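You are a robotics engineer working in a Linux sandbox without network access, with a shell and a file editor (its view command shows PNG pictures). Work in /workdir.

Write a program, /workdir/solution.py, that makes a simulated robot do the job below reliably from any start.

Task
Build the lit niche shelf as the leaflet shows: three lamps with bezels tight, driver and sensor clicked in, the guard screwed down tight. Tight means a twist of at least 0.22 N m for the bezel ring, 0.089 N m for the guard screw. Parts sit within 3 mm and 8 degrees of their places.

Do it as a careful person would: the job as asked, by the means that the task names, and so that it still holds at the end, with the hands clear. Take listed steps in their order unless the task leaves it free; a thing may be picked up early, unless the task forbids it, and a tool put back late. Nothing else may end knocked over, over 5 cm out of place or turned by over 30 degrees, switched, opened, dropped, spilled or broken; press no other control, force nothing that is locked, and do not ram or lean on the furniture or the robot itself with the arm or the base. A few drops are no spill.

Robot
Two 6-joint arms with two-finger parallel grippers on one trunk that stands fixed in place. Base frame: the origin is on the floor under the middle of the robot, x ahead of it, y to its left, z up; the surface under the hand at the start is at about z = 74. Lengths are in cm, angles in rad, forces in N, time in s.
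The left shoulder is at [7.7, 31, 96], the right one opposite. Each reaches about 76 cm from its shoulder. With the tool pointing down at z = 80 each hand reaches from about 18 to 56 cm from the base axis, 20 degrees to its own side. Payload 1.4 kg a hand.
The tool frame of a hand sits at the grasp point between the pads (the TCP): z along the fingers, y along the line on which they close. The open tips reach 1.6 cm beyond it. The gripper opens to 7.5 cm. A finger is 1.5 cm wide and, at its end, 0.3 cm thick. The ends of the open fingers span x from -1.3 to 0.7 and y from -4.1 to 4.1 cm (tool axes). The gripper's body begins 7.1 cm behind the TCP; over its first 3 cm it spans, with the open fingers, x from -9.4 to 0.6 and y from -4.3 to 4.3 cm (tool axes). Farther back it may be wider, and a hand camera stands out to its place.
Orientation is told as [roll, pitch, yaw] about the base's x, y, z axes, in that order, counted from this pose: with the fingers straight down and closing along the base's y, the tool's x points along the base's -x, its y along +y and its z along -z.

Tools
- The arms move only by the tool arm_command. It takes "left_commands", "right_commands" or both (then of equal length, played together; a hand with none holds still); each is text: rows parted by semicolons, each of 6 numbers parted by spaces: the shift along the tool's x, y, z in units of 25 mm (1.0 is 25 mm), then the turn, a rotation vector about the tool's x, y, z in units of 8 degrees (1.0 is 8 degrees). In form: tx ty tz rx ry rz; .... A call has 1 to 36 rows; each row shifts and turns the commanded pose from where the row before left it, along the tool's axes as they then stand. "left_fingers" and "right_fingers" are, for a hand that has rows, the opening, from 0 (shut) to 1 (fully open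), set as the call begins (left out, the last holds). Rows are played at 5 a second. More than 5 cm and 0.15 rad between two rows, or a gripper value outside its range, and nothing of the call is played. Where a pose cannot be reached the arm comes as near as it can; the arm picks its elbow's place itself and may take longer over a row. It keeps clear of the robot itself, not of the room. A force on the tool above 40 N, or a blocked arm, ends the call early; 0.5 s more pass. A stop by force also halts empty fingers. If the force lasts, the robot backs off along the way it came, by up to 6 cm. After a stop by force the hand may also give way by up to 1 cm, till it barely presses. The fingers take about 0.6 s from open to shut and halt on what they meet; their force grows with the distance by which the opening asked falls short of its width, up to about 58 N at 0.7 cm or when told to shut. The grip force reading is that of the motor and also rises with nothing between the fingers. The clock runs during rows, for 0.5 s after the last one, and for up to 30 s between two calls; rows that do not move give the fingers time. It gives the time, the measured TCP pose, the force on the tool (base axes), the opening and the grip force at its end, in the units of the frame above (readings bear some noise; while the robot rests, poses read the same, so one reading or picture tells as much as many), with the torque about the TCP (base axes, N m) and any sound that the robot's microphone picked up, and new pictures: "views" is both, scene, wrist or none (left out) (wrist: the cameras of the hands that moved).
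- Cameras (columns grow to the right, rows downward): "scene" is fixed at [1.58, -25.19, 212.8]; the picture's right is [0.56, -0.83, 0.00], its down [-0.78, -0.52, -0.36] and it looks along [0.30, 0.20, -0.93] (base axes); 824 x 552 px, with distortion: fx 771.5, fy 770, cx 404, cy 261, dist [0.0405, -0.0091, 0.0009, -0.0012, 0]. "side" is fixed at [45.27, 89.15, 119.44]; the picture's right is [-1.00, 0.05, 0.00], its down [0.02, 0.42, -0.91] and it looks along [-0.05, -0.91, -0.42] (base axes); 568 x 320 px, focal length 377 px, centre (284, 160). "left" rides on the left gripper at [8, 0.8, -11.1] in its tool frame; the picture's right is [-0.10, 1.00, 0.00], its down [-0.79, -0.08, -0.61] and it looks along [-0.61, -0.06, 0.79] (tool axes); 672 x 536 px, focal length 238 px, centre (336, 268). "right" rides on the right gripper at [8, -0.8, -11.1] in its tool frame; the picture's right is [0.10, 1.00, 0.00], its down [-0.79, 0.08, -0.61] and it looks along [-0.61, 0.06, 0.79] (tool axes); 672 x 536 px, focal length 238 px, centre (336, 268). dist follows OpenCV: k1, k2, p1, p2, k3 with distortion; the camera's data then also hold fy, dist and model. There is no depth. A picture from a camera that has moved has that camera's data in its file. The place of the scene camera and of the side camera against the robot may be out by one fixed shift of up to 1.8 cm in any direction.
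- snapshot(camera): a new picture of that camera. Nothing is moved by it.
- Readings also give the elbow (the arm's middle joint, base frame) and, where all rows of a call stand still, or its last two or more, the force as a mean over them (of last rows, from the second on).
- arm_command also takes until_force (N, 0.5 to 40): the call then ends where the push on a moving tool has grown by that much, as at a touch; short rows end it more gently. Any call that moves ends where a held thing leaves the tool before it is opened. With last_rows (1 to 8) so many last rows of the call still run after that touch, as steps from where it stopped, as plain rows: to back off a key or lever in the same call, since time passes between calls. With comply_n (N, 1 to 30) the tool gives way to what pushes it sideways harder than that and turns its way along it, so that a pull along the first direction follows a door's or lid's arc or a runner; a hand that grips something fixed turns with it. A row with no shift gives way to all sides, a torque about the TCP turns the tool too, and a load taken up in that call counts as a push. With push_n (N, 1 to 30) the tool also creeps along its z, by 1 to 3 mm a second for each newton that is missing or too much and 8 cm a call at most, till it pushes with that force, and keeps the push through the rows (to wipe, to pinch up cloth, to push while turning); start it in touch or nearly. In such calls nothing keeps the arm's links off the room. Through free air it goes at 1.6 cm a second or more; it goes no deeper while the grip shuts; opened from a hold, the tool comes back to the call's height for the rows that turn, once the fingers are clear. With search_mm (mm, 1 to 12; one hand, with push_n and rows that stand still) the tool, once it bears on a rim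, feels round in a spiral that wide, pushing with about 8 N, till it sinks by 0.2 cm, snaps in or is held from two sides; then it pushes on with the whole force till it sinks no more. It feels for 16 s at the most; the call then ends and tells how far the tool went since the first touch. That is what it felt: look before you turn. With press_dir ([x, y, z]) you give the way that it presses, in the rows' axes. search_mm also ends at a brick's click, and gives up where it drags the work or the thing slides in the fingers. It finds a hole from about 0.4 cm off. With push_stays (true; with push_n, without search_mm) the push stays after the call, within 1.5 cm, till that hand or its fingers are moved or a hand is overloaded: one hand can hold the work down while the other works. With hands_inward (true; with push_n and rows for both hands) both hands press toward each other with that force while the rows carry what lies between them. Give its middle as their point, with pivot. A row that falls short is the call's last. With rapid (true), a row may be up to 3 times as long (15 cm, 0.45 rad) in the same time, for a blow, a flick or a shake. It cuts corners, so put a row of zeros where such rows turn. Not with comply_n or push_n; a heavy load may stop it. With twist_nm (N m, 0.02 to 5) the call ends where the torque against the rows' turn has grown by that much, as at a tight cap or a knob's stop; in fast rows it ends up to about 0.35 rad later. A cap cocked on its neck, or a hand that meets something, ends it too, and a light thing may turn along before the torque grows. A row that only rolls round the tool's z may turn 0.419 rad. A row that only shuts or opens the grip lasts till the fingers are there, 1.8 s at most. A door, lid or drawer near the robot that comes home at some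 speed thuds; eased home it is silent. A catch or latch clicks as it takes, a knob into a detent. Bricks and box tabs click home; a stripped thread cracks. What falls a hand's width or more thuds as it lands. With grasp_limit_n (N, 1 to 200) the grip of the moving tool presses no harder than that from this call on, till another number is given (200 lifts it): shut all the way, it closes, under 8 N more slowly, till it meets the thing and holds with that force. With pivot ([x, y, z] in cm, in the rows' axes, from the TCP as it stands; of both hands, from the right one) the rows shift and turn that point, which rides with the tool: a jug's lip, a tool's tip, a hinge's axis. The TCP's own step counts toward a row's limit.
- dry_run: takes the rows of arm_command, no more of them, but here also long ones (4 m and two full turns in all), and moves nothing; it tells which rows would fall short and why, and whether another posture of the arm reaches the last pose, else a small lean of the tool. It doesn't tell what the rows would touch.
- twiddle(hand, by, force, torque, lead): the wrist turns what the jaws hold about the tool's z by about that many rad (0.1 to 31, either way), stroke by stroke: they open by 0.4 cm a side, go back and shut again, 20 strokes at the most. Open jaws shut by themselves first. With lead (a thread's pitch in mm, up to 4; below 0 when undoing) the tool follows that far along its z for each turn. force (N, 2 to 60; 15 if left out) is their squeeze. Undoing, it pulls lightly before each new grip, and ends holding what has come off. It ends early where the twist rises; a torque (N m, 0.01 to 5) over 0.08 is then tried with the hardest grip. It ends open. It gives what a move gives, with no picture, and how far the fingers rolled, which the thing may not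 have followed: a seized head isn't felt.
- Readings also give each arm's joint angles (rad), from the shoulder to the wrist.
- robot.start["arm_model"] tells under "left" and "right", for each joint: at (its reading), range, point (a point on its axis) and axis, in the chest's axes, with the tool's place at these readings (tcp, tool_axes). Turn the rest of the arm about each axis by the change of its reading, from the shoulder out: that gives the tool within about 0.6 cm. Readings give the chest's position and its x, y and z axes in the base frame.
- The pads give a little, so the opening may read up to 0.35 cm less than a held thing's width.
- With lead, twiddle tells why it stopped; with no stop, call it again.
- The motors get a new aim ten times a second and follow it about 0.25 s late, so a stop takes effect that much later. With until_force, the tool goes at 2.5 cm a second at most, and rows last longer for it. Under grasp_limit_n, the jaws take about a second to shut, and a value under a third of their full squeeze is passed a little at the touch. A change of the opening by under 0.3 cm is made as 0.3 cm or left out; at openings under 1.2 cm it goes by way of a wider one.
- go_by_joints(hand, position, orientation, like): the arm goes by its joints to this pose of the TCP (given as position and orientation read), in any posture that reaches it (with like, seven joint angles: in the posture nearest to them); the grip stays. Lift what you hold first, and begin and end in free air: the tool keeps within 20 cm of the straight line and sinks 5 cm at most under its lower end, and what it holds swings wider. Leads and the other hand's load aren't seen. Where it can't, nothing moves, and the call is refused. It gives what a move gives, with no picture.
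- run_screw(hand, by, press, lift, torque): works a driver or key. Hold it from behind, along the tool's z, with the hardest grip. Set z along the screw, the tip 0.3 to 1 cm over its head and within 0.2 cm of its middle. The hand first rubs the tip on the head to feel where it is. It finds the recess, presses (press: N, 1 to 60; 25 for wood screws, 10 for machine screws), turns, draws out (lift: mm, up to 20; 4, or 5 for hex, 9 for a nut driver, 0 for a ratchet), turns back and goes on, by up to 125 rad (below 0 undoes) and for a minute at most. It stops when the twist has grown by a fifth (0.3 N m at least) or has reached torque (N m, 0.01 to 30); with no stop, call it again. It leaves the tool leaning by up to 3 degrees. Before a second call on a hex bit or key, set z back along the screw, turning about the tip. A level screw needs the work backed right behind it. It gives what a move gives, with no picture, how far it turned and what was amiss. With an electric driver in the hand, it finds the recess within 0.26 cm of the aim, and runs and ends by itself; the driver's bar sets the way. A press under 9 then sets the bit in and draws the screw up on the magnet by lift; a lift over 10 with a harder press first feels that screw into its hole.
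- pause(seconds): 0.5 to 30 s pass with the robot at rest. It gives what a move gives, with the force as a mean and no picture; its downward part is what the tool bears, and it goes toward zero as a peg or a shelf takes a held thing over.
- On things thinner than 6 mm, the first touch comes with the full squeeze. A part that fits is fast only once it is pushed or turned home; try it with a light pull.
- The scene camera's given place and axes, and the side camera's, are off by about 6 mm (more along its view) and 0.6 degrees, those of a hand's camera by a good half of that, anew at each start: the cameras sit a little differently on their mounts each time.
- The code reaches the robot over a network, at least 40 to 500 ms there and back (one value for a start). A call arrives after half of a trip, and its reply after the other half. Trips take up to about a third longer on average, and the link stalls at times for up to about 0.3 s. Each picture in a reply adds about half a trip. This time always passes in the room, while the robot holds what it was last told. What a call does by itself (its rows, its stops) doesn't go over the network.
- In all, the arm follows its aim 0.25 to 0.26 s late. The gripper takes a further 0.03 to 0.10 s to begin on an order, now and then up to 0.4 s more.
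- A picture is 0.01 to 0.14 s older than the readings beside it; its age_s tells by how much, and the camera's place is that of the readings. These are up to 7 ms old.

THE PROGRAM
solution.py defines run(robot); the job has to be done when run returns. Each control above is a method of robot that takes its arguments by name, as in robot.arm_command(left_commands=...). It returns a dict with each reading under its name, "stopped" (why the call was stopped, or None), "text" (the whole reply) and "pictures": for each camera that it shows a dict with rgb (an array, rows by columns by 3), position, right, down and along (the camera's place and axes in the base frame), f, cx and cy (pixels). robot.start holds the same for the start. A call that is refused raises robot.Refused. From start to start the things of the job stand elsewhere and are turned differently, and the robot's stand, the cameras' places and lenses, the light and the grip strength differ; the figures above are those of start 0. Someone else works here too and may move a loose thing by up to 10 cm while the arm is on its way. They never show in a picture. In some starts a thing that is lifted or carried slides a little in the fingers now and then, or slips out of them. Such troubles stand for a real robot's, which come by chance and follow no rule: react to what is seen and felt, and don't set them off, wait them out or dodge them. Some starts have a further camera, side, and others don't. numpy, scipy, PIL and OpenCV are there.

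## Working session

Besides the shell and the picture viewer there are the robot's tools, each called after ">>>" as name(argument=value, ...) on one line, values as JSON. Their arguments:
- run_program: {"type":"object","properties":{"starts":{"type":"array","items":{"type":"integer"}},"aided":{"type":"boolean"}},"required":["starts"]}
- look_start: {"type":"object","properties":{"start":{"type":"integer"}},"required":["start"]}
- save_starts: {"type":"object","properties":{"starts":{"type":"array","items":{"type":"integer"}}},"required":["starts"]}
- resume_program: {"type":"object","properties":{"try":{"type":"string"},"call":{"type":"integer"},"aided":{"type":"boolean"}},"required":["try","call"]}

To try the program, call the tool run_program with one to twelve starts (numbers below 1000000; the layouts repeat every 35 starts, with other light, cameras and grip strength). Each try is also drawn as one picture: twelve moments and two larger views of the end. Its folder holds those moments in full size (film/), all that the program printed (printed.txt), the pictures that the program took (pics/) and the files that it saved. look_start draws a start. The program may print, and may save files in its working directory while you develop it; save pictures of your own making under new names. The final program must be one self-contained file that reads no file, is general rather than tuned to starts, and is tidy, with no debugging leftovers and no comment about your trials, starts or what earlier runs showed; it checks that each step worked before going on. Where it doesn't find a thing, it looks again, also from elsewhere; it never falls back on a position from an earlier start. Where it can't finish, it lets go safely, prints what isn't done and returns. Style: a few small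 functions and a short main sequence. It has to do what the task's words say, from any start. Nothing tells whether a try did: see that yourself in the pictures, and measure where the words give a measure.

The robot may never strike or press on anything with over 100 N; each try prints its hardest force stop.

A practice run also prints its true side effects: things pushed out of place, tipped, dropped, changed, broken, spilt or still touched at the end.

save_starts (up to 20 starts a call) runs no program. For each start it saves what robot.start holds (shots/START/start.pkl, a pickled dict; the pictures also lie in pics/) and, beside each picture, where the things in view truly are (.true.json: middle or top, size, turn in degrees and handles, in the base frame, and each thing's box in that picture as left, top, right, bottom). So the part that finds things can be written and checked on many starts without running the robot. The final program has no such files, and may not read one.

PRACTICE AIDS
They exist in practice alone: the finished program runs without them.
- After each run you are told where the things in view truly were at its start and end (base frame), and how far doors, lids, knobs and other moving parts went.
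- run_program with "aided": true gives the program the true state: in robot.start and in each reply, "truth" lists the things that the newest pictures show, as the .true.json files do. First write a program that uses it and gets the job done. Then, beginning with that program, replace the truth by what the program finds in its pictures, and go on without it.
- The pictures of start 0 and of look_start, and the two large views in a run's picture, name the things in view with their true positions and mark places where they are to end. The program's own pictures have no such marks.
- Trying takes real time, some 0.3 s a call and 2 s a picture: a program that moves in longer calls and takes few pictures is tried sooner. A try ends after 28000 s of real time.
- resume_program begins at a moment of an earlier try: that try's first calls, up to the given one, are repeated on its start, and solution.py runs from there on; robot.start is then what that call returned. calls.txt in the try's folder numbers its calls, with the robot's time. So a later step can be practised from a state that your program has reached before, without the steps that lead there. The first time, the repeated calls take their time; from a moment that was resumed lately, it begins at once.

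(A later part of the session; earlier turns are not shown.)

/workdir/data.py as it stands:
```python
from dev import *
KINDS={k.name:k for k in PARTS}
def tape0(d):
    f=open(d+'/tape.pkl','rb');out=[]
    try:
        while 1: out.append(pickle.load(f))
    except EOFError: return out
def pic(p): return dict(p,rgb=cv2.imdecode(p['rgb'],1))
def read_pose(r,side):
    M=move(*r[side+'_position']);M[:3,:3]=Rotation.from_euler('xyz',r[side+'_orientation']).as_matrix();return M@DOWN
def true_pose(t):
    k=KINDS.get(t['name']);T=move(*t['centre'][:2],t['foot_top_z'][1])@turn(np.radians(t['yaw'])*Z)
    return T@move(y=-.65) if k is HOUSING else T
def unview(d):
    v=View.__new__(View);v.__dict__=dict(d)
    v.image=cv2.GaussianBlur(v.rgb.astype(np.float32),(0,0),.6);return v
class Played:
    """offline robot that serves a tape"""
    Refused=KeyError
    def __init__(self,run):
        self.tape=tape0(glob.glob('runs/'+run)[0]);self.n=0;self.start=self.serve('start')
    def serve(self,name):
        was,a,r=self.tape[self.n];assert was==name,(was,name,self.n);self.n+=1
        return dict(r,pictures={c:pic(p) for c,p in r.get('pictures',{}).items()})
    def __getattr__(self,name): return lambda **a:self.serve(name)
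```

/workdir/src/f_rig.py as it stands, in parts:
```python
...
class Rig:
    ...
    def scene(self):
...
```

```bash
cd /workdir; cat o.sh; cat s.sh; ls runs | tail -20; ./o.sh 048_46 150 2000 'rehearse\|learn\|shelf \|settle\|track\|off seat\|load \|  back\|  hop\|stroke\|  end\|centre' 170 | head -120
```

```text
#!/bin/bash
# o.sh run_start from to [exclude regex]: print out.txt of runs/<run>_start<n>, e.g. o.sh 036_1 48 200
d=/workdir/runs/${1%_*}_start${1#*_}; awk -v n=${2:-0} -v m=${3:-99999} '(($1+0>=n)&&($1+0<=m))||(m==99999 && !($1~/^[0-9]+$/))' $d/out.txt | grep -v "${4:-learn\|shelf 1.2\|stops so far}" | sed 's/  */ /g; s/\[ /[/g; s/ \]/]/g' | cut -c1-${5:-170}
#!/bin/bash
# s.sh runprefix [exclude regex] [width]: summary of stages and troubles
for d in $(ls -d /workdir/runs/$1* | sort -t t -k3 -n); do echo -n "-${d##*start}- "; grep -h '##\|TROUBLE\|Error\|  !' $d/out.txt | grep -v "${2:-heard: snap\|torque grew\|stops so far}" | sed 's/  */ /g; s/the commanded pose is now the measured one//; s/stopped in row [0-9]* ([a-z]* hand)://; s/hand out of reach, approached as far as the arm can/REACH/' | cut -c1-${3:-130} | awk '/ OK /{printf "%s:%s ", $3, $5; n=1; next} {if(n)print ""; n=0; print} END{if(n)print ""}' | sed 's/## //g'; done
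047_start4
047_start6
047_start8
047_start9
048_start37
048_start42
048_start45
048_start46
048_start48
048_start50
048_start53
048_start54
048_start55
048_start57
048_start61
048_start69
sol_043.py
sol_046.py
sol_047.py
sol_048.py
 152 examine guard screw right [73.5 -31.9 74.5] 0.29 [1.7 -1.8 0.4] tilt 80.0
 156 examine guard screw right [76. -33.8 74.5] 0.53 [0.9 0.3 -0.] tilt 80.0
 156 plan guard screw [76.2 -33.9 74.7] tilt 80.0 left direct inf best inf take inf hand tilt 148.0 None
 156 shove right [78.9 -35.1 75.] [-6.3 2.6 0.] -19.4 tilt 61.0 lean 61.0
 159 shove down [-0.8 -0.1 7.7]
 160 shove end 0 [6. -5.6 5.5] [3.9, -1.7, 0.0]
 168 examine guard screw right [73.1 -31.9 74.5] 0.35 [3.3 -1.5 -0.2] tilt 0.0
 172 examine guard screw right [76. -33.1 74.5] 0.61 [0.3 -0.2 0.4] tilt 80.0
 172 plan guard screw [75.4 -33.6 75.] tilt 80.0 left direct inf best inf take inf hand tilt 148.0 None
 172 shove right [78.4 -30.4 75.1] [-5.4 -4.1 0.] -15.5 tilt 54.0 lean 54.0
 175 shove down [0.5 0.9 6.1]
 176 shove end 0 [5.2 10.9 0.5] [1.6, 1.4, -1.4]
 177 shove end 1.1 [-2.9 2.7 0.6] [2.4, 0.3, -1.2]
 185 examine guard screw right [72.4 -36.3 74.9] 0.36 [3.9 2.7 -0.5] tilt 0.0
 187 examine guard screw right [36.2 -32.5 73.6] 0.25 [-0.2 0.5 0.7] tilt 80.0
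 191 examine guard screw right [77.3 -33. 73.6] 0.54 [-0.7 -0.3 1.1] tilt 80.0
 191 plan guard screw [75.8 -33.6 74.9] tilt 80.0 left direct inf best inf take inf hand tilt 148.0 None
 191 shove right [76.7 -35.5 75.3] [-4.1 5.4 0.] -15.7 tilt 54.0 lean -45.0
 194 shove down [2.6 -1.2 6.5]
 195 shove end 0 [7. -9.3 0.4] [1.9, -1.4, -0.5]
 196 shove end 1.2 [-0.1 -1.1 -0.1] [-3.3, 0.0, 2.1]
 204 examine guard screw right [73.7 -29.5 74.8] 0.45 [2.5 -2.2 -0.4] tilt 0.0
 204 shove right [76.5 -31.3 76.8] [-3. -1.3 0.] -14.3 tilt 54.0 lean -45.0
 207 shove down [1.1 -0.1 4.3]
 208 shove end 0 [-1.8 1.8 -12.5] [3.8, 1.0, -1.0]
 216 examine guard screw right [74.3 -32.6 74.4] 0.51 [0.5 1. 0.5] tilt 0.0
 216 shove right [75.7 -30.9 76.8] [-2.6 -2. 0.] -15.0 tilt 54.0 lean -24.0
 219 shove down [0.6 -0.2 3.1]
 220 shove end 0 [-1.1 3. -9.1] [2.3, 0.6, -0.5]
 228 examine guard screw right [73.3 -32.8 74.9] 0.56 [0.5 0.4 -0.3] tilt 80.0
 228 plan guard screw [74.3 -31.8 74.8] tilt 80.0 right direct inf best 18.1 take 6.8 hand tilt 48.0 (array([52.3, -29. , 75.4]), np.float64(80.0))
 228 shove right [75.5 -32.8 75.3] [-4.8 0.6 0.] -2.6 tilt 46.0 lean 46.0
 231 shove down [1.1 -0.3 5.7]
 232 shove end 0 [6.1 -3.1 0.8] [2.5, -0.2, -1.3]
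 240 examine guard screw right [71.1 -32.1 74.6] 0.49 [0.8 0.1 -0.] tilt 80.0
 240 plan guard screw [72.2 -31.2 74.8] tilt 80.0 right direct inf best 17.1 take 5.9 hand tilt 48.0 (array([38.1, -33.3, 75.4]), np.float64(80.0))
 248 touch [2.1 0.1 -1.7] [-1.2 -0.9 1.7]
 249 shut 0.07 0.3
 249 TROUBLE the fingers did not get the guard screw
 258 examine guard screw right [72. -31.8 74.4] 0.18 [2.9 -2.8 0.5] tilt 0.0
 262 examine guard screw left [82.4 25.2 73.6] 0.13 [-1.9 2.3 0.7] tilt 80.0
 268 examine guard screw right [36.2 -32.5 73.6] 0.47 [0.8 0.6 4.9] tilt 80.0
 271 check driver guard [-0.3 -0.2 0.] -0.5088146039850017 [0.2 -0.2 0.3]
 271 plan guard screw [37.7 -32.3 78.7] tilt 80.0 right direct inf best 8.6 take 0.0 hand tilt 2.0 (array([34. , -19.9, 74.5]), np.float64(80.0))
 273 TROUBLE the guard screw is not where it was
 284 examine guard screw right [37. -31.9 78.5] 0.19 [1.4 2.6 -3.3] tilt 80.0
 286 examine guard screw right [72. -31.8 74.4] 0.23 [2.9 -1.4 0.7] tilt 0.0
 288 examine guard screw right [36.2 -32.5 73.6] 0.25 [-0.2 0.3 0.7] tilt 80.0
 292 examine guard screw left [82.4 25.2 73.6] 0.15 [-2.3 2.5 0.9] tilt 80.0
 294 examine guard screw left [46.6 21.2 74.5] 0.16 [3.3 -1.9 1.1] tilt 80.0
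 296 examine guard screw left [46.4 30.8 74.5] 0.23 [-1.8 -0.8 0.7] tilt 80.0
 298 examine guard screw left [51.7 31.8 74.5] 0.16 [0.9 0.2 0.7] tilt 80.0
 304 examine guard screw right [51.2 -35.2 74.5] 0.48 [-0.4 -0.6 0.6] tilt 80.0
 308 examine guard screw left [51.9 22.7 74.5] 0.17 [0.8 0.2 0.7] tilt 80.0
 310 examine guard screw left [51.7 41.2 74.5] 0.12 [2.5 1.4 1.2] tilt 180.0
 316 examine guard screw right [37. -24.8 73.6] 0.21 [4.5 2.5 2.] tilt 80.0
 320 examine guard screw left [46.4 39.7 74.5] 0.17 [-1.9 -0.1 0.7] tilt 80.0
 322 examine guard screw left [36.3 -0.5 76.4] 0.17 [3.1 0.1 0.7] tilt 80.0
 324 examine guard screw left [36.1 9.2 76.4] 0.12 [3.3 0.4 0.7] tilt 80.0
 328 examine guard screw right [36.8 -9.9 76.4] 0.12 [2.9 -0.4 0.7] tilt 80.0
 333 examine guard screw right [77.5 -33.7 73.6] 0.52 [-0.9 0.4 1.] tilt 80.0
 336 check driver guard [-0.3 -0.1 0.] -0.4583595986358091 [0.2 -0. 0.2]
 336 plan guard screw [51.3 -35.1 75.2] tilt 80.0 right direct inf best 8.8 take 0.1 hand tilt 2.0 (array([34. , -19.9, 74.5]), np.float64(80.0))
 344 touch [-0.2 -0.3 0.8] [0.2 -0.1 -1.5]
 345 shut 0.78 36.4
 358 examine guard screw right [34.1 -19. 74.3] 0.54 [0.2 -0. -0.] tilt 80.0
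 358 plan guard screw [34.3 -19.9 74.4] tilt 80.0 right direct 5.1 best 5.1 take 3.2 hand tilt 44.0 None
 366 touch [0.3 -3.5 3.1] [1.8 8. 0.4]
 367 touch [0.1 -0.7 0.6] [1.9 4.4 0.5]
 368 touch [0.1 -1.1 1.] [1.5 1.8 0.5]
 369 touch [0.1 -0.8 0.7] [-3.6 1.4 0.3]
 370 touch [-0. 0.1 -0.1] [0.4 -0.5 0.4]
 372 shut 1.52 39.6
 383 examine guard screw right [49.2 -50. 75.2] 0.15 [-0.5 0.5 -0.5] tilt 80.0
 387 examine guard screw right [37. -31.9 78.5] 0.2 [1.6 2.4 -3.2] tilt 80.0
 389 examine guard screw right [72. -31.8 74.4] 0.26 [3. -1.4 0.6] tilt 0.0
 393 examine guard screw left [82.4 25.2 73.6] 0.14 [-2. 2. 0.7] tilt 80.0
 397 examine guard screw right [36.2 -32.5 73.6] 0.25 [-0.2 0.3 0.7] tilt 80.0
 401 examine guard screw right [77.5 -33.5 73.6] 0.49 [-0.3 0. 0.8] tilt 80.0
 405 examine guard screw left [46.6 21.2 74.5] 0.17 [3.3 -1.9 1.1] tilt 80.0
 407 examine guard screw left [46.4 30.8 74.5] 0.24 [-1.8 -0.5 0.7] tilt 80.0
 413 examine guard screw right [33.1 -19.2 73.6] 0.45 [-2.2 3.3 0.5] tilt 80.0
 417 examine guard screw left [51.7 31.8 74.5] 0.11 [-0.3 2.7 0.5] tilt 80.0
 419 examine guard screw left [51.7 41.2 74.5] 0.14 [2.6 1.5 1.2] tilt 180.0
 421 examine guard screw left [51.9 22.7 74.5] 0.17 [0.7 0.2 0.7] tilt 80.0
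 425 examine guard screw right [36.7 -25.1 73.6] 0.25 [-0.5 -0. 1.6] tilt 80.0
 431 examine guard screw left [46.4 39.7 74.5] 0.11 [1.1 -2.1 1.] tilt 80.0
 433 examine guard screw left [36.3 -0.5 76.4] 0.19 [3.1 -0. 0.7] tilt 80.0
 435 examine guard screw left [36.1 9.2 76.4] 0.14 [3.4 -0.4 0.7] tilt 80.0
 439 examine guard screw right [36.8 -9.9 76.4] 0.11 [2.9 -0.2 0.7] tilt 80.0
 439 plan guard screw [30.1 -16.2 74.3] tilt 80.0 left direct inf best inf take inf hand tilt 148.0 None
 439 TROUBLE no hand reaches far enough
 448 examine guard screw right [49.2 -50. 75.2] 0.29 [-3.2 1.2 -1.2] tilt 80.0
 450 examine guard screw right [37. -31.9 78.5] 0.26 [-1.4 -0.3 -3.3] tilt 80.0
 452 examine guard screw right [72. -31.8 74.4] 0.2 [3.1 -2. 0.9] tilt 0.0
 454 examine guard screw right [36.2 -32.5 73.6] 0.26 [-0.2 0.5 0.7] tilt 80.0
 460 examine guard screw left [82.4 25.2 73.6] 0.06 [1.6 -1.9 1.2] tilt 0.0
 466 examine guard screw right [77.5 -33.5 73.6] 0.5 [-1.3 0. 1.2] tilt 80.0
 470 examine guard screw left [46.6 21.2 74.5] 0.17 [-1.9 -0.2 0.7] tilt 80.0
 474 examine guard screw left [46.1 39.9 74.5] 0.14 [-1.3 -1.9 0.7] tilt 80.0
 478 examine guard screw right [80.8 -16.1 73.6] 0.09 [3. 1.6 0.7] tilt 80.0
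 482 examine guard screw left [46.4 30.8 74.5] 0.24 [-1.8 -0.5 0.7] tilt 80.0
 484 examine guard screw left [51.7 31.8 74.5] 0.09 [-0.3 -2.1 0.7] tilt 80.0
 486 examine guard screw left [51.9 22.7 74.5] 0.1 [-0.5 -2.3 0.7] tilt 80.0
 488 examine guard screw left [51.7 41.2 74.5] 0.09 [-0.8 -2.5 1.3] tilt 0.0
 492 examine guard screw right [36.7 -25.1 73.6] 0.25 [-0.3 0. 1.6] tilt 80.0
 496 examine guard screw left [36.3 -0.5 76.4] 0.21 [3.1 0.1 0.7] tilt 80.0
 498 examine guard screw left [36.1 9.2 76.4] 0.13 [3.3 -0.2 0.7] tilt 80.0
 502 examine guard screw right [36.8 -9.9 76.4] 0.12 [2.8 0.1 0.7] tilt 80.0
 525 examine guard screw right [49.2 -50. 75.2] 0.13 [-2.3 1.5 -0.8] tilt 80.0
 527 examine guard screw right [37. -31.9 78.5] 0.26 [-1.3 -0.3 -3.3] tilt 80.0
 529 examine guard screw right [72. -31.8 74.4] 0.23 [3. -2. 0.6] tilt 0.0
 533 examine guard screw right [77.8 -34.1 73.6] 0.51 [-1.3 0.6 1.2] tilt 80.0
 537 examine guard screw right [33.2 -18.7 73.6] 0.58 [-0.1 0.1 0.8] tilt 80.0
 540 check driver guard [-0.3 -0.2 0.] -0.43879614212528395 [0.2 -0.1 0.2]
 540 plan guard screw [32.6 -19.3 74.6] tilt 80.0 right direct 5.0 best 5.0 take 3.1 hand tilt 44.0 None
 547 touch [0.1 0.1 -0.1] [0.8 0.2 0.3]
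 549 shut 0.78 42.9
 567 check guard screw [0.7 -0.2 0.] 0.035830886583738675 [-0. 0. -0.]
 567 ## screw0 OK 1219
```

```bash
cd /workdir; cat sv.py; cat t118.py; ls runs/048_start46 | head -30; ls runs/048_start46/film; ls runs/048_start46/pics | head -20
```

```text
# sv.py run call,call.. : whole kept pictures with shelf edges
from pv import *
ims=[]
for spec in sys.argv[1:]:
    run,calls=spec.split(':');r,s=run.split('_')
    for c in calls.split(','):
        d=load(glob.glob(f'runs/{r}_start{s}/p{int(c):04d}_*')[0]);v=d['view']
        im=v.rgb[...,::-1].copy();im[v.free==0]//=2
        for u in v.project(carry(d['shelf'],SHELF_EDGES[:,:3])):
            if abs(u).max()<2000: cv2.circle(im,tuple(u.round().astype(int).tolist()),1,(0,255,0),-1)
        ims.append(label(cv2.resize(im[:460],None,fx=.75,fy=.75,interpolation=cv2.INTER_AREA),d['name']))
mont(ims,3,'v/a.png')
# t118.py run calls x y [half]: crops round a base-frame point in kept pictures
from pv import *
a=sys.argv; ims=[]
for spec in a[1:]:
    run,calls,pt=spec.split(':'); r,s=run.split('_'); P=np.array(pt.split(','),float)
    for c in calls.split(','):
        d=load(glob.glob(f'runs/{r}_start{s}/p{int(c):04d}_*')[0]); v=d['view']; T=d['pose']; d['pose']=move(*P)
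        half=70; u=np.clip(v.project(P).astype(int),0,[671,535]); im=crop(dict(d,pose=move(*P+0.58*Z)),280,half,dots=False)
        k=2.0
        for pts in np.split(SCREW.outline(),2): cv2.polylines(im,[cv2.convexHull(((v.project(carry(T,pts))-u+half+.5)*k*16-8).astype(np.int32))],True,(0,255,0),1,cv2.LINE_AA,4)
        ims.append(label(im,'\n'*0+' '*22+'d%.0f'%norm(v.eye-P)))
mont(ims,4,'v/a.png')
calls.txt
film
film.png
out.txt
p0022_high_shelf.pkl
p0054_examine_driver.pkl
p0056_high_driver.pkl
p0059_hover_driver.pkl
p0066_sight_driver.pkl
p0070_sight_driver.pkl
p0072_sight_driver.pkl
p0076_check_driver.pkl
p0090_check_driver.pkl
p0095_examine_guard.pkl
p0097_high_guard.pkl
p0100_hover_guard.pkl
p0108_sight_guard.pkl
p0112_sight_guard.pkl
p0114_sight_guard.pkl
p0118_check_guard.pkl
p0124_examine_screw.pkl
p0126_examine_screw.pkl
p0136_examine_screw.pkl
p0138_examine_screw.pkl
p0140_examine_screw.pkl
p0150_examine_screw.pkl
p0152_examine_screw.pkl
p0154_examine_screw.pkl
p0156_examine_screw.pkl
p0166_examine_screw.pkl
00_0s.png
01_73s.png
02_207s.png
03_373s.png
04_599s.png
05_707s.png
06_916s.png
07_1179s.png
08_1373s.png
09_1550s.png
10_1873s.png
11_2101s.png
000_left.json
000_left.png
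000_right.json
000_right.png
000_scene.json
000_scene.png
000_side.json
000_side.png
003_scene.json
003_scene.png
006_left.json
006_left.png
008_left.json
008_left.png
011_left.json
011_left.png
018_right.json
018_right.png
020_right.json
020_right.png
```

```bash
cd /workdir; cat src/e_scene.py; grep -n "SCREW" src/c_models.py
```

```text
# ---------------------------------------------------------------- the table as the scene camera shows it

CELL = 0.25
GRID = np.stack(np.meshgrid(np.arange(8, 86, CELL), np.arange(-68, 68, CELL), indexing="ij"), -1)
FROM_SHOULDER = norm(abs(GRID) - [6, 30])
TRAY, TRAY_TOP, TRAYS_APART = (14.65, 12.85), TABLE + 0.9, 63
# The wooden holders on the left and the right tray: middle of the top, half sides, radius.
SENSOR_CUP, SCREW_BLOCK = (-1.5, -8.1, 1.2), (11.4, -9.2, 0.5)
HOLDERS = ([((-9.2, y, 1.5), (0, 0), 3.1) for y in (-9, 0, 9)] + [((1.3, y, 0.9), (1.2, 1.7), 0) for y in (-9, 0, 9)],
           [((-1.8, y, 0.9), (2.2, 0.4), 0) for y in (3.3, 8.7)]
           + [(SENSOR_CUP, (0, 0), 1.3), (SCREW_BLOCK, (1.15, 2.9), 0)])


def level(z, points=GRID):
    return np.concatenate([points, np.full(points.shape[:-1] + (1,), z)], -1)


def cells(points):
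    """Column and row of the grid for these points."""
    return (points[..., 1::-1] - GRID[0, 0, ::-1]) / CELL


def disc(radius):
    return cv2.getStructuringElement(cv2.MORPH_ELLIPSE, (2 * round(radius / CELL) + 1,) * 2)


def tone(rgb, wood):
    """Lightness, blueness and greenness over those of the table's wood."""
    r, g, b = np.moveaxis(np.log((rgb + 8) / (wood + 8)), -1, 0)
    return np.stack([g, b - r, g - (r + b) / 2], -1).astype(np.float32)


def likeness(tones, colour):
    return np.exp(-(((tones[..., :2] - colour[:2]) / colour[2:]) ** 2).sum(-1)).astype(np.float32)


def peaks(scores, apart, least, most):
    """Row and column of the highest places that lie this many cells apart, best first."""
    scores, found = scores.copy(), []
    while len(found) < most and scores.max() > least:
        found.append(np.unravel_index(np.argmax(scores), scores.shape))
        cv2.circle(scores, (int(found[-1][1]), int(found[-1][0])), int(apart), 0, -1)
    return found


def on_level(view, point, z):
    """Where the line of sight through this point meets a height."""
    return view.eye + (point - view.eye) * (z - view.eye[2]) / (point[2] - view.eye[2])


def tray_scores(lightness, shown, yaw):
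    """How well a tray with this turn fits each cell, by the step or the thin shadow along its edges."""
    spin = cv2.getRotationMatrix2D(cells(np.array([45.0, 0])).tolist(), -np.degrees(yaw), 1)
    turned, shown = (cv2.warpAffine(image, spin, image.shape[::-1]) for image in (lightness, shown))
    n, m, score = round(TRAY[0] / CELL), round(TRAY[1] / CELL), 0
    for axis, along, off in ((0, (2 * m, 1), n), (1, (1, 2 * n), m)):
        for way in (-1, 1):
            inside, outside = np.roll(turned, 2 * way, axis), np.roll(turned, -2 * way, axis)
            line_like = np.clip(np.minimum(inside, outside) - turned, -0.02, 0.06)
            step_like = np.clip(outside - inside, -0.02, 0.1)
            score = score + np.roll(cv2.blur((line_like + 0.3 * step_like) * shown, along), -way * off, axis)
    return cv2.warpAffine(score, cv2.invertAffineTransform(spin), score.shape[::-1])


class Scene:
    """One picture, laid flat over the table."""
    LEVEL = 76.6

    def __init__(self, view):
        self.view = view
        pixels = view.project(level(self.LEVEL))
        rgb, self.free = sample(view.image, pixels), sample(view.free, pixels) > 0.9
        warm = self.free & (gap(move(52), (17, 55), GRID) == 0) & (abs(rgb[..., 2] / (rgb[..., 0] + 1) - 0.68) < 0.14)
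        self.wood = np.median(rgb[warm & (rgb[..., 1] > np.percentile(rgb[warm, 1], 25))], 0)
        self.tones = tone(rgb, self.wood)

    def clutter(self):
        """Where something other than wood stands."""
        odd = ((self.tones[..., 1] > 0.2) | (self.tones[..., 0] < -0.7)) & self.free
        return cv2.morphologyEx(odd.astype(np.uint8), cv2.MORPH_OPEN, disc(0.75))

    def specks(self):
        """How much each cell looks like a small bit of metal that lies alone on wood."""
        around = [(cv2.medianBlur(np.clip(100 * self.tones[..., k] + 128, 0, 255).astype(np.uint8), 13) - 128.0) / 100
                  for k in (0, 1)]
        lighter, bluer = self.tones[..., 0] - around[0], self.tones[..., 1] - np.maximum(around[1], -0.03)
        metal = cv2.GaussianBlur(np.maximum(bluer, 0) + 0.25 * abs(lighter) * (bluer > 0.02), (0, 0), 1.2)
        ring = cv2.circle(np.zeros((19, 19)), (9, 9), 6, 1, 2)
        bare = cv2.erode((self.free & (self.clutter() == 0) & (around[0] > -0.65)).astype(np.uint8), disc(1.0))
        return (metal - 3 * cv2.filter2D(metal, -1, ring / ring.sum())) * bare

    def spots(self, kind, most, where=True, looks=None):
        """Poses where the colours are those of this kind of thing, with their scores, best first."""
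        if kind is SCREW:
            scores = 6 * self.specks() * where
            return [(scores[at], move(*GRID[at], self.LEVEL)) for at in peaks(scores, 1.0 / CELL, 0.2, most)]
        size = max(kind.half) + kind.radius + 2
        local = np.stack(np.meshgrid(span(size, CELL), span(size, CELL), indexing="ij"), -1)
        yaws = np.arange(0, PI, 0.08) if any(kind.half) else [0.0]
        maps = [(likeness(self.tones, colour) * self.free, inner, outer) for colour, inner, outer in looks or kind.looks]
        scores = np.ones((len(yaws),) + self.free.shape, np.float32)
        for score, yaw in zip(scores, yaws):
            distance = gap(turn(yaw * Z), kind.half, local)
            for like, inner, outer in maps:
                zone = ((distance >= inner) & (distance <= outer)).astype(np.float32)
                seen = cv2.filter2D(self.free.astype(np.float32), -1, zone / zone.sum())
                score *= np.maximum(cv2.filter2D(like, -1, zone / zone.sum()), 0) / np.maximum(seen, 0.7)
        best = scores.max(0) ** (1 / len(maps)) * where
        return [(best[at], move(*GRID[at], self.LEVEL) @ turn(yaws[np.argmax(scores[:, at[0], at[1]])] * Z))
                for at in peaks(best, (1.5 * kind.radius + 1.2 * max(kind.half)) / CELL, 0.15, most)]

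    def search(self, edges, poses, blur, spread):
        """The best fit of a flat model near the best of these poses."""
        scores = np.concatenate([edge_scores(self.view, edges, some, blur) for some in np.array_split(poses, 20)])
        best = poses[np.argmax(scores)]
        return Fit(self.view, lambda eye: edges, best, [spread, spread, 0.01, 1e-4, 1e-4, 0.03], (3, 2, 2))

    def shelf(self, model, last=None):
        """The shelf's pose, for a model of its edges: where it was seen last, or wherever its colour shows."""
        spots = [T @ turn(a * Z) @ move(z=SHELF_TOP - self.LEVEL) for _, T in self.spots(SHELF, 1) for a in (0, PI)]
        for guesses in filter(len, ([last] * (last is not None), spots)):
            poses = [shifted(T @ turn(a * Z), span(2.4, 0.3), span(2.4, 0.3)) for T in guesses for a in span(0.16, 0.04)]
            fit = self.search(model(1000 * Z)[::2], np.concatenate(poses), 1.5, 1.0)
            trace("scene shelf", fit.share)
            if fit.share > (0.45 if guesses is spots else 0.55):
                return fit.pose
        raise Trouble("the shelf is not in sight")

    def table_edge(self):
        """A pose on the table's near edge, with x pointing over the table."""
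        poses = np.concatenate([shifted(move(25, 0, TABLE) @ turn(a * Z), span(14, 0.4), [0]) for a in span(0.075, 0.015)])
        strips = [np.c_[np.full(56, x), span(55, 2)[:56], np.zeros(56)] for x in (-2, -0.6, 0.6, 2)]
        pixels = self.view.project(np.array([carry_all(poses, strip) for strip in strips]))
        wooden = likeness(tone(sample(self.view.image, pixels), self.wood), TABLE_WOOD)
        rise = (wooden[2:].mean(0) - wooden[:2].mean(0)) * (sample(self.view.free, pixels).min(0) > 0.9)
        return poses[np.argmax(rise.sum(1))]

    def trays(self, edge, shelf):
        """The two trays, which stand left and right of the shelf behind the table's edge."""
        pixels, yaws = self.view.project(level(TRAY_TOP)), span(0.14, 0.0175)
        lightness = tone(sample(self.view.image, pixels), self.wood)[..., 0]
        shown = (sample(self.view.free, pixels) > 0.9) & (gap(shelf, SHELF.half, GRID) > 2.0)
        scores = np.array([tray_scores(lightness, cv2.erode(shown.astype(np.uint8), disc(0.5)), yaw) for yaw in yaws])
        best = scores.max(0) + (gap(edge @ move(TRAY[0] + 7), (4, 50), GRID) == 0)
        with_partner = best + np.roll(cv2.dilate(best, np.ones((round(8 / CELL),) * 2)), round(TRAYS_APART / CELL), 1)
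        left = peaks(with_partner * (GRID[..., 1] > 10), 1, 0, 1)[0]
        right = peaks(best * (gap(move(*GRID[left]) @ move(y=-TRAYS_APART), (4, 4), GRID) == 0), 1, 0, 1)[0]
        return [move(*GRID[at], TRAY_TOP) @ turn(yaws[np.argmax(scores[:, at[0], at[1]])] * Z) for at in (left, right)]
50:SCREW_HOLES = [POCKET + 7.3 * s * X for s in (-1, 1)]
56:               + [(c + 0.1 * Z, 0.27, 0.27) for c in SCREW_HOLES])
61:    rows += [arc(c, 0.21, LIGHTER, 8) for c in SCREW_HOLES] + [arc(SENSOR_HOLE, 0.81, LIGHTER, 16)]
198:SCREW = Kind("guard screw", 0.4, 1.75, [], head_edges, 0.8, 0.33, over(SCREW_HOLES, 0.67), 1.25, 1.0, lying=1.39,
200:PARTS = [HOUSING, MODULE, DIFFUSER, BEZEL, SENSOR, DRIVER, GUARD, SCREW]
```

```bash
cd /workdir; rm -f v/a.png; python3 - <<'E'
import cv2, numpy as np
a=cv2.imread('runs/048_start46/pics/000_scene.png'); b=cv2.imread('runs/048_start46/film/04_599s.png')
print(a.shape,b.shape)
import glob
fs=sorted(glob.glob('runs/048_start46/pics/*scene.png')); print(fs)
c=cv2.imread(fs[4]); 
cv2.imwrite('v/a.png',np.hstack([cv2.resize(x[60:420,250:700],None,fx=1.7,fy=1.7,interpolation=cv2.INTER_CUBIC) for x in (cv2.imread(fs[1]),c)]))
E
```

```text
(552, 824, 3) (400, 640, 3)
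['runs/048_start46/pics/000_scene.png', 'runs/048_start46/pics/003_scene.png', 'runs/048_start46/pics/028_scene.png', 'runs/048_start46/pics/072_scene.png', 'runs/048_start46/pics/121_scene.png', 'runs/048_start46/pics/154_scene.png', 'runs/048_start46/pics/168_scene.png', 'runs/048_start46/pics/183_scene.png', 'runs/048_start46/pics/200_scene.png', 'runs/048_start46/pics/218_scene.png', 'runs/048_start46/pics/239_scene.png', 'runs/048_start46/pics/252_scene.png', 'runs/048_start46/pics/265_scene.png', 'runs/048_start46/pics/278_scene.png', 'runs/048_start46/pics/298_scene.png', 'runs/048_start46/pics/299_scene.png', 'runs/048_start46/pics/323_scene.png', 'runs/048_start46/pics/324_scene.png', 'runs/048_start46/pics/402_scene.png', 'runs/048_start46/pics/430_scene.png', 'runs/048_start46/pics/496_scene.png', 'runs/048_start46/pics/497_scene.png', 'runs/048_start46/pics/558_scene.png', 'runs/048_start46/pics/624_scene.png', 'runs/048_start46/pics/676_scene.png']
```

View /workdir/v/a.png

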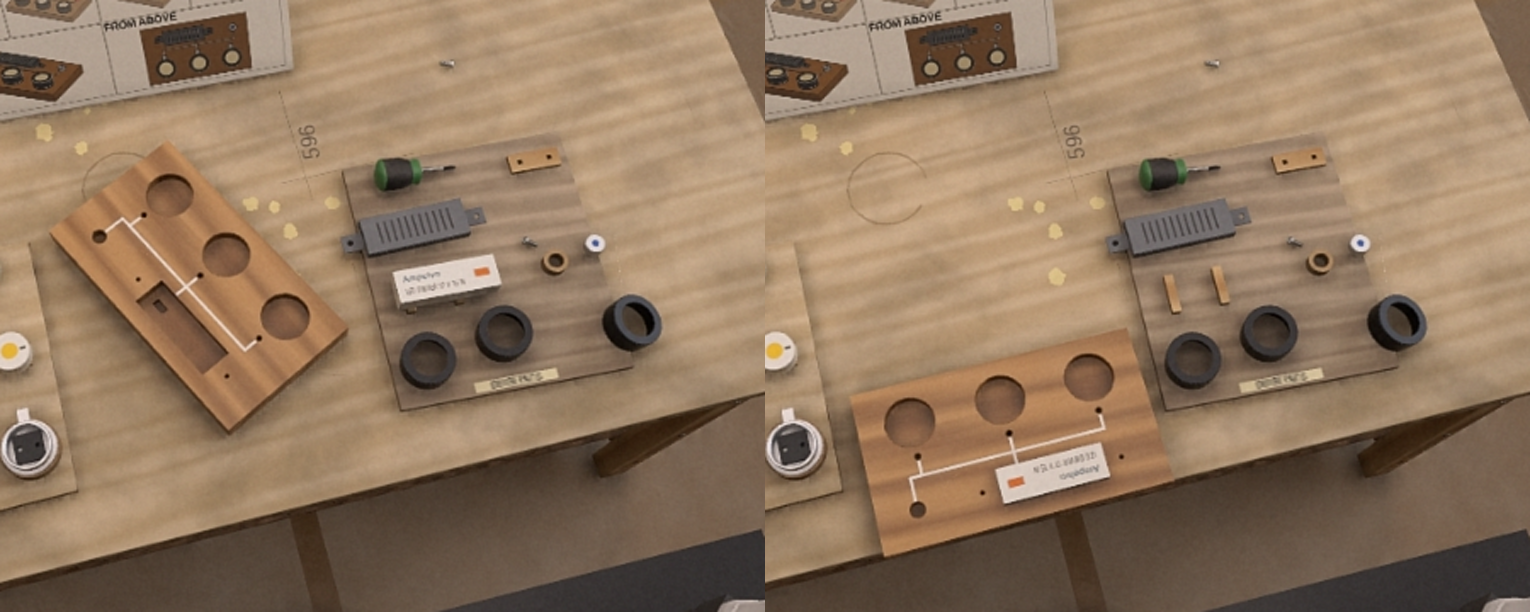

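```bash
cd /workdir; ./o.sh 048_46 567 2000 'rehearse\|learn\|shelf \|settle\|track\|off seat\|load \|  back\|  hop\|stroke\|  end\|centre\|examine guard screw [a-z]* \[[-0-9. ]*\] 0\.[012]' 150 | head -40;  echo; ./o.sh 048_57 110 2000 'rehearse\|learn\|shelf \|settle\|track\|off seat\|load \|  back\|  hop\|stroke\|  end\|centre\|examine guard screw [a-z]* \[[-0-9. ]*\] 0\.[012]' 150 | head -70
```

```text
 567 check guard screw [0.7 -0.2 0.] 0.035830886583738675 [-0. 0. -0.]
 567 ## screw0 OK 1219
 567 ===== screw1 at 1544 15:20:40 cpu 123
 590 examine guard screw right [36.2 -32.5 73.6] 0.34 [4.7 3.9 -0.1] tilt 80.0
 679 examine guard screw right [78. -35.6 73.6] 0.49 [-2.1 2.2 1.3] tilt 80.0
 695 examine guard screw right [33.2 -12.7 76.4] 0.71 [-0.2 1.8 1.3] tilt 0.0
 721 examine guard screw left [47. 33.3 74.5] 0.3 [-0.6 -3. 0.9] tilt 80.0
 749 examine guard screw left [67.9 67.4 73.6] 0.42 [-4.1 -1.1 3.1] tilt 80.0
 763 examine guard screw left [62.8 24.2 74.5] 0.3 [0. 1.2 2.2] tilt 180.0
 777 Traceback (most recent call last):

 120 check driver guard [0.2 -0.6 0.] 0.35487855727097894 [0.1 0.3 -0.3]
 120 ## guard0 OK 63
 120 ===== screw0 at 298 15:06:06 cpu 22
 127 examine guard screw right [76.8 -37.4 73.6] 0.54 [-0.2 0.3 0.7] tilt 80.0
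 127 plan guard screw [76.2 -37.8 74.5] tilt 80.0 left direct inf best inf take inf hand tilt 148.0 None
 127 shove right [78.7 -36.9 75.1] [-6.7 0.9 0.] -5.3 tilt 61.0 lean -49.0
 130 shove down [0.7 -0.4 5.9]
 131 shove end 0 [5.6 -2.4 2.7] [2.0, -0.8, -0.1]
 139 examine guard screw right [72.3 -36.5 74.4] 0.53 [0.9 -0.4 0.] tilt 80.0
 139 plan guard screw [72.9 -37.7 74.5] tilt 80.0 right direct inf best 17.1 take 6.0 hand tilt 48.0 (array([51.6, -25.7, 75.4]), np.float64(80.0))
 147 touch [2.6 -0.2 -2.2] [-1.1 -1. 1.7]
 148 shut 0.03 0.0
 148 TROUBLE the fingers did not get the guard screw
 159 examine guard screw right [73.2 -36.8 74.4] 0.54 [1. -0.1 -0.2] tilt 80.0
 162 check driver guard [0.1 -1.1 0.] -0.3564877695635005 [0.3 -0.1 -0.2]
 162 plan guard screw [74.4 -37.7 74.4] tilt 80.0 right direct inf best 24.8 take 13.3 hand tilt 48.0 (array([33.1, -28.7, 74.5]), np.float64(80.0))
 162 shove right [75.2 -38.7 75.3] [-6.3 2.6 0.] -21.8 tilt 46.0 lean -46.0
 165 shove down [1.1 -0.5 5.4]
 166 shove end 0 [6.8 -5.7 -0.2] [3.2, -0.6, 0.6]
 167 shove end 0.8 [-0.2 -3. -0.4] [3.0, -0.7, 0.6]
 175 examine guard screw right [69.8 -35.1 74.2] 0.53 [3.2 -0.9 0.] tilt 80.0
 175 plan guard screw [72.5 -36.7 74.4] tilt 80.0 right direct inf best 19.1 take 8.0 hand tilt 48.0 (array([52.3, -30.7, 75.4]), np.float64(80.0))
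 175 shove right [74.3 -35.9 75.4] [-4.8 0.6 0.] -21.1 tilt 46.0 lean -38.0
 178 shove down [2.2 -0.2 6.4]
 179 shove end 0 [7.7 -3.3 2.3] [2.3, -0.9, 0.4]
 180 shove end 0.8 [1.4 -2.3 2.4] [2.7, -0.4, 1.1]
 188 examine guard screw right [70. -35.6 74.2] 0.48 [0.7 -0.4 -0.2] tilt 80.0
 188 plan guard screw [70.7 -36.8 74.2] tilt 80.0 right direct inf best 18.7 take 8.3 hand tilt 42.0 (array([52. , -30.4, 75.4]), np.float64(80.0))
 188 shove right [71. -37.9 75.4] [-1.8 4.4 0.] -16.1 tilt 46.0 lean 0.0
 191 shove down [1.6 -0.5 6.5]
 192 shove end 0 [8.4 -11.1 1.] [1.1, -1.3, 0.8]
 193 shove end 1.3 [4.8 -1.9 0.6] [1.0, -1.5, 0.6]
 201 examine guard screw right [69.6 -33.3 74.1] 0.44 [0.6 -2.5 0.1] tilt 80.0
 201 plan guard screw [69.9 -36.6 74.4] tilt 80.0 right direct inf best 16.5 take 6.1 hand tilt 42.0 (array([52. , -30.4, 75.4]), np.float64(80.0))
 201 shove right [70.5 -37.7 75.4] [-1.8 4.4 0.] -16.5 tilt 46.0 lean 0.0
 204 shove down [3.2 -0.1 7.4]
 205 shove end 0 [9.8 -11.2 1.1] [2.6, -1.7, -0.5]
 206 shove end 1.4 [7.1 -3.8 1.1] [3.0, -2.7, 1.6]
 214 examine guard screw right [69.1 -33.3 74.2] 0.47 [0.8 -2. -0.] tilt 80.0
 214 plan guard screw [69.6 -36.1 74.3] tilt 80.0 right direct inf best 16.7 take 6.3 hand tilt 42.0 (array([51.6, -25.7, 75.4]), np.float64(80.0))
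 214 shove right [70.3 -37.2 75.4] [-1.8 4.4 0.] -14.8 tilt 46.0 lean 0.0
 217 shove down [1. -0.6 6.9]
 218 shove end 0 [7.4 -9.3 1.2] [1.4, -1.6, 0.9]
 219 shove end 1.1 [3.8 -2.3 1.2] [1.6, -2.1, 1.3]
 227 examine guard screw right [68.8 -32.6 74.2] 0.56 [0.5 -2.3 -0.1] tilt 80.0
 227 plan guard screw [68.8 -35.6 74.2] tilt 80.0 right direct inf best 17.8 take 7.3 hand tilt 42.0 (array([52. , -30.4, 75.4]), np.float64(80.0))
 227 shove right [69. -36.8 75.4] [-0.6 4.8 0.] -14.0 tilt 46.0 lean 0.0
 230 shove down [0.4 -0.3 6.8]
 231 shove end 0 [5.5 -21.7 0.9] [1.5, -1.7, 0.8]
 232 shove end 2.2 [5. -0. 0.9] [1.9, -2.8, 1.9]
 240 examine guard screw right [68.8 -31.8 74.1] 0.47 [-0.6 -2.5 0.1] tilt 80.0
 240 plan guard screw [68. -35.1 74.4] tilt 80.0 right direct inf best 16.5 take 6.0 hand tilt 42.0 (array([51.6, -25.7, 75.4]), np.float64(80.0))
 240 shove right [67.6 -36.3 75.5] [0.6 4.8 0.] -11.4 tilt 34.0 lean 0.0
 243 shove down [1.2 0.9 6.4]
 244 shove end 0 [1.5 -7.4 0.8] [-2.4, -1.0, 1.2]
 252 examine guard screw right [68.6 -31.7 74.2] 0.51 [-0.1 0.4 -0.] tilt 80.0
 252 plan guard screw [68.5 -32.1 74.3] tilt 80.0 right direct inf best 16.7 take 6.2 hand tilt 42.0 (array([52.3, -30.7, 75.4]), np.float64(80.0))
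 252 shove right [69. -33.2 75.4] [-1.1 2.6 0.] -9.2 tilt 46.0 lean 0.0
 255 shove down [-0. -0.8 6.7]
 256 shove end 0 [8.6 -16.9 1.1] [2.5, -1.7, 2.8]
 257 shove end 1.9 [3.4 8.2 1.] [0.6, -1.1, 0.6]
 265 examine guard screw right [67.7 -29.3 74.2] 0.53 [0.1 -0.4 0.] tilt 80.0
 265 plan guard screw [67.9 -30.6 74.4] tilt 80.0 right direct inf best 15.7 take 6.4 hand tilt 30.0 (array([51.6, -25.7, 75.4]), np.float64(80.0))
 265 shove right [67. -27.8 75.5] [0.6 -4.8 0.] -6.7 tilt 34.0 lean 0.0
 268 shove down [-0.5 -0.7 6.7]
 269 shove end 0 [1.8 6.7 0.7] [-3.0, 0.5, 1.4]
 277 examine guard screw right [68.2 -32.4 74.2] 0.52 [-0.2 -0.5 -0.1] tilt 80.0
 277 plan guard screw [68.1 -33.7 74.3] tilt 80.0 right direct inf best 17.5 take 7.1 hand tilt 42.0 (array([51.6, -25.7, 75.4]), np.float64(80.0))
 285 touch [7.8 0. -7.] [-6.7 -0.2 1.6]
 286 touch [1.1 0. -1.] [0.7 -1.2 1.6]
```

```bash
cd /workdir; ./s.sh 048_start50; ./o.sh 048_50 110 470 'rehearse\|learn\|shelf \|settle\|track\|  back\|  hop\|stroke\|  end\|centre\|load \|examine guard screw [a-z]* \[[-0-9. ]*\] 0\.[012]' 130 | head -90
```

```text
-50- calibrate:48 move_shelf:102 driver0:76 fix-driver:43 guard0:86 
 185 TROUBLE the guard screw is not where it was
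 202 TROUBLE no hand reaches far enough
 337 TROUBLE the guard screw does not go in
 421 TROUBLE the guard screw does not go in
 509 TROUBLE the guard screw does not go in
 594 TROUBLE the guard screw does not go in
 681 TROUBLE the guard screw does not go in
 764 TROUBLE the guard screw does not go in
 try: _persist(rig, step, *a); say('##', name, 'OK', round(now(rig) - t))
 if reply.get('time_s', 0) > LIMIT[0]: raise KeyError('time limit')
KeyError: 'time limit'
 114 off seat [0.1 2.2 4.4] [-0.2 -0.3 0.5]
 116 off seat [-0.8 3.2 6.1] [-0.5 4.4 0.3]
 120 off seat [0.6 -1.2 -0.7] [-0.2 -0.2 0.1]
 121 off seat [-0. -0.6 -0.4] [-0.1 -0.2 0.3]
 125 check driver guard [0. -0.3 0.] 0.6401379629056692 [0.2 0.4 -0.]
 125 ## guard0 OK 86
 125 ===== screw0 at 354 15:06:44 cpu 21
 136 examine guard screw right [45.9 -35.8 74.5] 0.62 [0.7 0.5 0.8] tilt 80.0
 136 plan guard screw [46. -35.9 75.5] tilt 80.0 right direct 4.2 best 4.2 take 2.3 hand tilt 44.0 None
 144 touch [1. 0.9 -1.2] [0.3 -1.8 0.4]
 148 shut 0.79 39.7
 156 off seat [2.9 3.2 1.1] [-0.5 -1.4 -0.2]
 160 off seat [3.9 -0.1 0.1] [-0.4 -0.4 0.7]
 164 off seat [-3.8 0.7 -0.1] [0.4 -0.7 0.1]
 168 off seat [-1.9 4. -0.7] [0.3 -0.2 -0.6]
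 173 off seat [0.1 -0.7 -0.2] [-0.2 -0.8 -0.2]
 177 off seat [2.9 -1.4 -0.1] [-0.1 -0.1 -0.2]
 181 off seat [-1.1 -0.1 -0.3] [0.2 -0.2 -0.2]
 185 TROUBLE the guard screw is not where it was
 196 examine guard screw right [28.6 -10.1 77.6] 0.48 [-0.5 1. 0.2] tilt 180.0
 202 check driver guard [0.1 0.3 0.] -0.649364414120015 [0.1 -0.1 -0.6]
 202 plan guard screw [28.2 -9.2 76.9] tilt 180.0 left direct inf best inf take inf hand tilt 48.0 None
 202 TROUBLE no hand reaches far enough
 217 examine guard screw right [75.6 -29.4 73.6] 0.57 [1.3 -0.1 0.8] tilt 80.0
 220 check driver guard [-0. 0.4 0.] -0.6083492966838833 [0.1 -0. -0.6]
 220 plan guard screw [76.2 -28.9 74.5] tilt 80.0 left direct inf best inf take inf hand tilt 148.0 None
 220 shove right [77. -31.9 75.3] [-4.1 5.4 0.] -12.7 tilt 54.0 lean -45.0
 223 shove down [2.8 0.5 9.2]
 224 shove end 0 [9.7 -6.4 6.1] [3.0, -0.6, 0.3]
 225 shove end 1.1 [3.1 3.2 6.] [1.7, 0.1, 0.4]
 233 examine guard screw right [73.9 -25.6 74.4] 0.52 [-0.1 -0.7 0.3] tilt 80.0
 233 plan guard screw [73.2 -25.7 74.9] tilt 80.0 right direct inf best 18.0 take 6.9 hand tilt 48.0 (array([46.1, -20. , 75.4]), 
 233 shove right [75.6 -26.5 75.4] [-6.7 -0.9 0.] -22.9 tilt 46.0 lean 38.0
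 236 shove down [2.9 -0.9 8.9]
 237 shove end 0 [10.3 2.7 5.8] [5.8, 1.2, 0.3]
 238 shove end 1.1 [1. 1.2 5.2] [3.2, 0.6, -0.1]
 246 examine guard screw right [69.1 -27. 74.7] 0.51 [1. -0.2 -0.4] tilt 80.0
 246 plan guard screw [69.5 -26.5 74.4] tilt 80.0 right direct inf best 16.0 take 5.6 hand tilt 42.0 (array([51.3, -20.1, 75.4]), 
 254 touch [-0.1 -0. 0.1] [0.4 -0.2 1.6]
 258 shut 0.83 39.0
 271 examine guard screw right [52.3 -20.5 75.4] 0.58 [0.5 -0.1 -0.1] tilt 80.0
 271 plan guard screw [51.9 -20.6 75.4] tilt 80.0 right direct 4.3 best 4.3 take 2.4 hand tilt 44.0 None
 279 touch [-0.9 -0. 0.8] [4.3 0.3 0.2]
 280 touch [-0.2 -0. 0.2] [1.4 0. 0.3]
 284 shut 0.79 40.1
 291 off seat [1.9 5.1 -0.1] [-0.3 0. -0.2]
 296 off seat [-0.6 0.3 2.8] [0.1 0. 0.1]
 300 off seat [1.6 1. -0.4] [-0.1 0.4 -0.]
 304 off seat [1.6 -1.3 -0.5] [-0.1 0.1 0.2]
 309 off seat [-2.4 0.5 3.3] [-0. -0.4 -0.2]
 314 off seat [1.9 0.9 -0.5] [-0.4 0.4 -0.]
 319 off seat [-2.3 -2.5 -0.3] [0. -0.4 -0.1]
 323 off seat [-1.7 -3.7 -0.5] [0.2 -0.1 0.2]
 328 off seat [-0.3 0.4 2.1] [0. 0. -0.1]
 333 off seat [2.3 0.4 -0.5] [0.3 0. 0.3]
 337 off seat [-2.2 -0.6 1.6] [0.4 -0.3 -0.1]
 337 TROUBLE the guard screw does not go in
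 353 examine guard screw right [49.9 -12.9 74.4] 0.6 [0.1 -0.4 0.1] tilt 80.0
 356 check driver guard [-0.9 0.6 0.] -0.4413980020865438 [0.1 -0. -0.1]
 356 plan guard screw [49.5 -14. 74.6] tilt 80.0 right direct 4.2 best 4.2 take 2.3 hand tilt 44.0 None
 363 touch [0. 0.1 -0.1] [-1. 0.7 0.4]
 367 shut 0.83 40.2
 374 off seat [4.5 3.8 -0.] [-0.3 -0.7 -0.2]
 379 off seat [1.6 1.5 -0.4] [-0.6 -0.2 -0.2]
 384 off seat [0.2 -0.4 1.1] [0. 0. -0.4]
 389 off seat [0.6 -2.1 -0.2] [0.1 -0.4 -0.4]
 394 off seat [-2.1 1.9 3.7] [0.3 -0.9 -0.4]
 398 off seat [2. 0.9 -0.4] [-0.2 -0.3 0.2]
 402 off seat [-1.4 -1.3 -0.3] [0.1 0. 0.1]
 406 off seat [-4.6 -1. -0.4] [0.3 -0.2 -0.2]
 411 off seat [-0.6 0.3 1.2] [0.4 -0.3 -0.2]
 416 off seat [1.2 -2.3 -0.3] [-0.1 -0.3 -0.1]
 421 off seat [-1.3 2.9 3.6] [0.3 -1. -0.5]
 421 TROUBLE the guard screw does not go in
 437 examine guard screw right [52.2 -20.4 75.1] 0.48 [0.1 0. 0.1] tilt 80.0
 440 check driver guard [-1.1 0.6 0.] -0.4999633096542766 [0.1 -0. 0.1]
 440 plan guard screw [51.4 -20.1 75.4] tilt 80.0 right direct 4.2 best 4.2 take 2.3 hand tilt 44.0 None
 448 touch [1.3 -0.4 -1.2] [0.7 0.4 0.4]
 452 shut 0.79 41.5
 460 off seat [4.9 3.2 -1.4] [0. -0.5 -0.1]
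 465 off seat [-1.6 0.2 -1.6] [0.3 -0. -0.]
 470 off seat [0.3 -1.2 -1.6] [0.8 -0. 0.]
```

```bash
cd /workdir; ls runs/048_start50 | grep -E 'p0(1[5-9]|20|29)' | tr '\n' ' '; cat pv.py | head -40; rm -f v/a.png; python3 pv.py 048_start50 '0156,0173,0181,0185,0194,0196,0199,0296' 4 380 60 nodots; ./o.sh 048_50 177 202 'learn\|shelf ' 150
```

```text
p0151_sight_screw.pkl p0154_sight_screw.pkl p0156_sight_screw.pkl p0158_sight_screw.pkl p0160_sight_screw.pkl p0162_sight_screw.pkl p0164_sight_screw.pkl p0166_sight_screw.pkl p0168_sight_screw.pkl p0171_sight_screw.pkl p0173_sight_screw.pkl p0175_sight_screw.pkl p0177_sight_screw.pkl p0179_sight_screw.pkl p0181_sight_screw.pkl p0185_check_screw.pkl p0194_examine_screw.pkl p0196_examine_screw.pkl p0199_check_screw.pkl p0202_check_guard.pkl p0291_sight_screw.pkl p0294_sight_screw.pkl p0296_sight_screw.pkl p0298_sight_screw.pkl # pv.py runprefix pattern[,pattern] cols size [half-window px] : crops round the part of the kept pictures
from data import *
import os
KINDS['shelf']=SHELF
def load(f):
    d=pickle.load(open(f,'rb'));v=dict(d['view']);v['rgb']=cv2.imdecode(v['rgb'],1);v['free']=cv2.imdecode(v['free'],0).astype(np.float32)
    d['view']=unview(v);d['kind']=KINDS[d['kind']];d['name']=f.split('/')[1].split('start')[1]+':'+os.path.basename(f)[1:-4].lstrip('0');return d
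def files(run,pats): return sorted(f for p in pats.split(',') for f in glob.glob(f'runs/{run}/p*{p}*.pkl'))
def crop(d,size,half,T=None,dots=True):
    v=d['view'];T=d['pose'] if T is None else T;u=v.project(carry(T,-d['kind'].height/3*Z)).astype(int);u=np.clip(u,0,[671,535])
    c=np.pad(v.rgb,((half,half),(half,half),(0,0)))[u[1]:u[1]+2*half,u[0]:u[0]+2*half,::-1];k=size/2/half
    im=cv2.resize(c,None,fx=k,fy=k,interpolation=cv2.INTER_CUBIC);px=lambda P:((v.project(carry(T,P))-u+half+.5)*k*16-8).astype(np.int32)
    if dots and d['kind'] is SCREW:
        for pts in np.split(SCREW.outline(),2): cv2.polylines(im,[cv2.convexHull(px(pts))],True,(0,255,0),1,cv2.LINE_AA,4)
    elif dots:
        for p in px(d['kind'].edges(carry(inv(T),v.eye))[:,:3]): cv2.circle(im,tuple(map(int,p)),12,(0,255,0),-1,cv2.LINE_AA,4)
    return label(im,d['name'])
def true_of(d,kind=None,near=None):
    kind=kind or d['kind'];near=d['pose'][:3,3] if near is None else near
    ts=[t for t in d['truth'] or [] if t['name'].endswith(kind.name)]
    return min(ts,key=lambda t:norm(np.array(t['centre'])-near)) if ts else None
if __name__=='__main__':
    a=sys.argv;mont([crop(load(f),int(a[4]),int(a[5]) if len(a)>5 else 70,dots=len(a)<7) for f in files(a[1],a[2])],int(a[3]),'v/a.png')
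 177 load 0.83 [0. 0. 0.]
 177 off seat [2.9 -1.4 -0.1] [-0.1 -0.1 -0.2]
 178 rehearse [0.2 -0.4 0.3 0.2 0.2 -0.2]
 179 load 0.71 [-0. 0. -0.]
 181 load 0.79 [0. 0. 0.]
 181 off seat [-1.1 -0.1 -0.3] [0.2 -0.2 -0.2]
 185 track guard screw 0.1 [-0.2 0.6 -0.] tilt 0.0
 185 TROUBLE the guard screw is not where it was
 196 settle guard screw [4.6 4.6 0.6 8.] [28.2 -9.2 76.8]
 196 settle guard screw [115. 68.8 15.9 21.6] [28.2 -9.2 76.9]
 196 examine guard screw right [28.6 -10.1 77.6] 0.48 [-0.5 1. 0.2] tilt 180.0
 199 track guard screw 0.02 [-0.2 0.6 -0.] tilt 0.0
 202 track driver guard 0.95 [0. 0.1 -0.1] tilt 0.0
 202 check driver guard [0.1 0.3 0.] -0.649364414120015 [0.1 -0.1 -0.6]
 202 plan guard screw [28.2 -9.2 76.9] tilt 180.0 left direct inf best inf take inf hand tilt 48.0 None
 202 TROUBLE no hand reaches far enough
```

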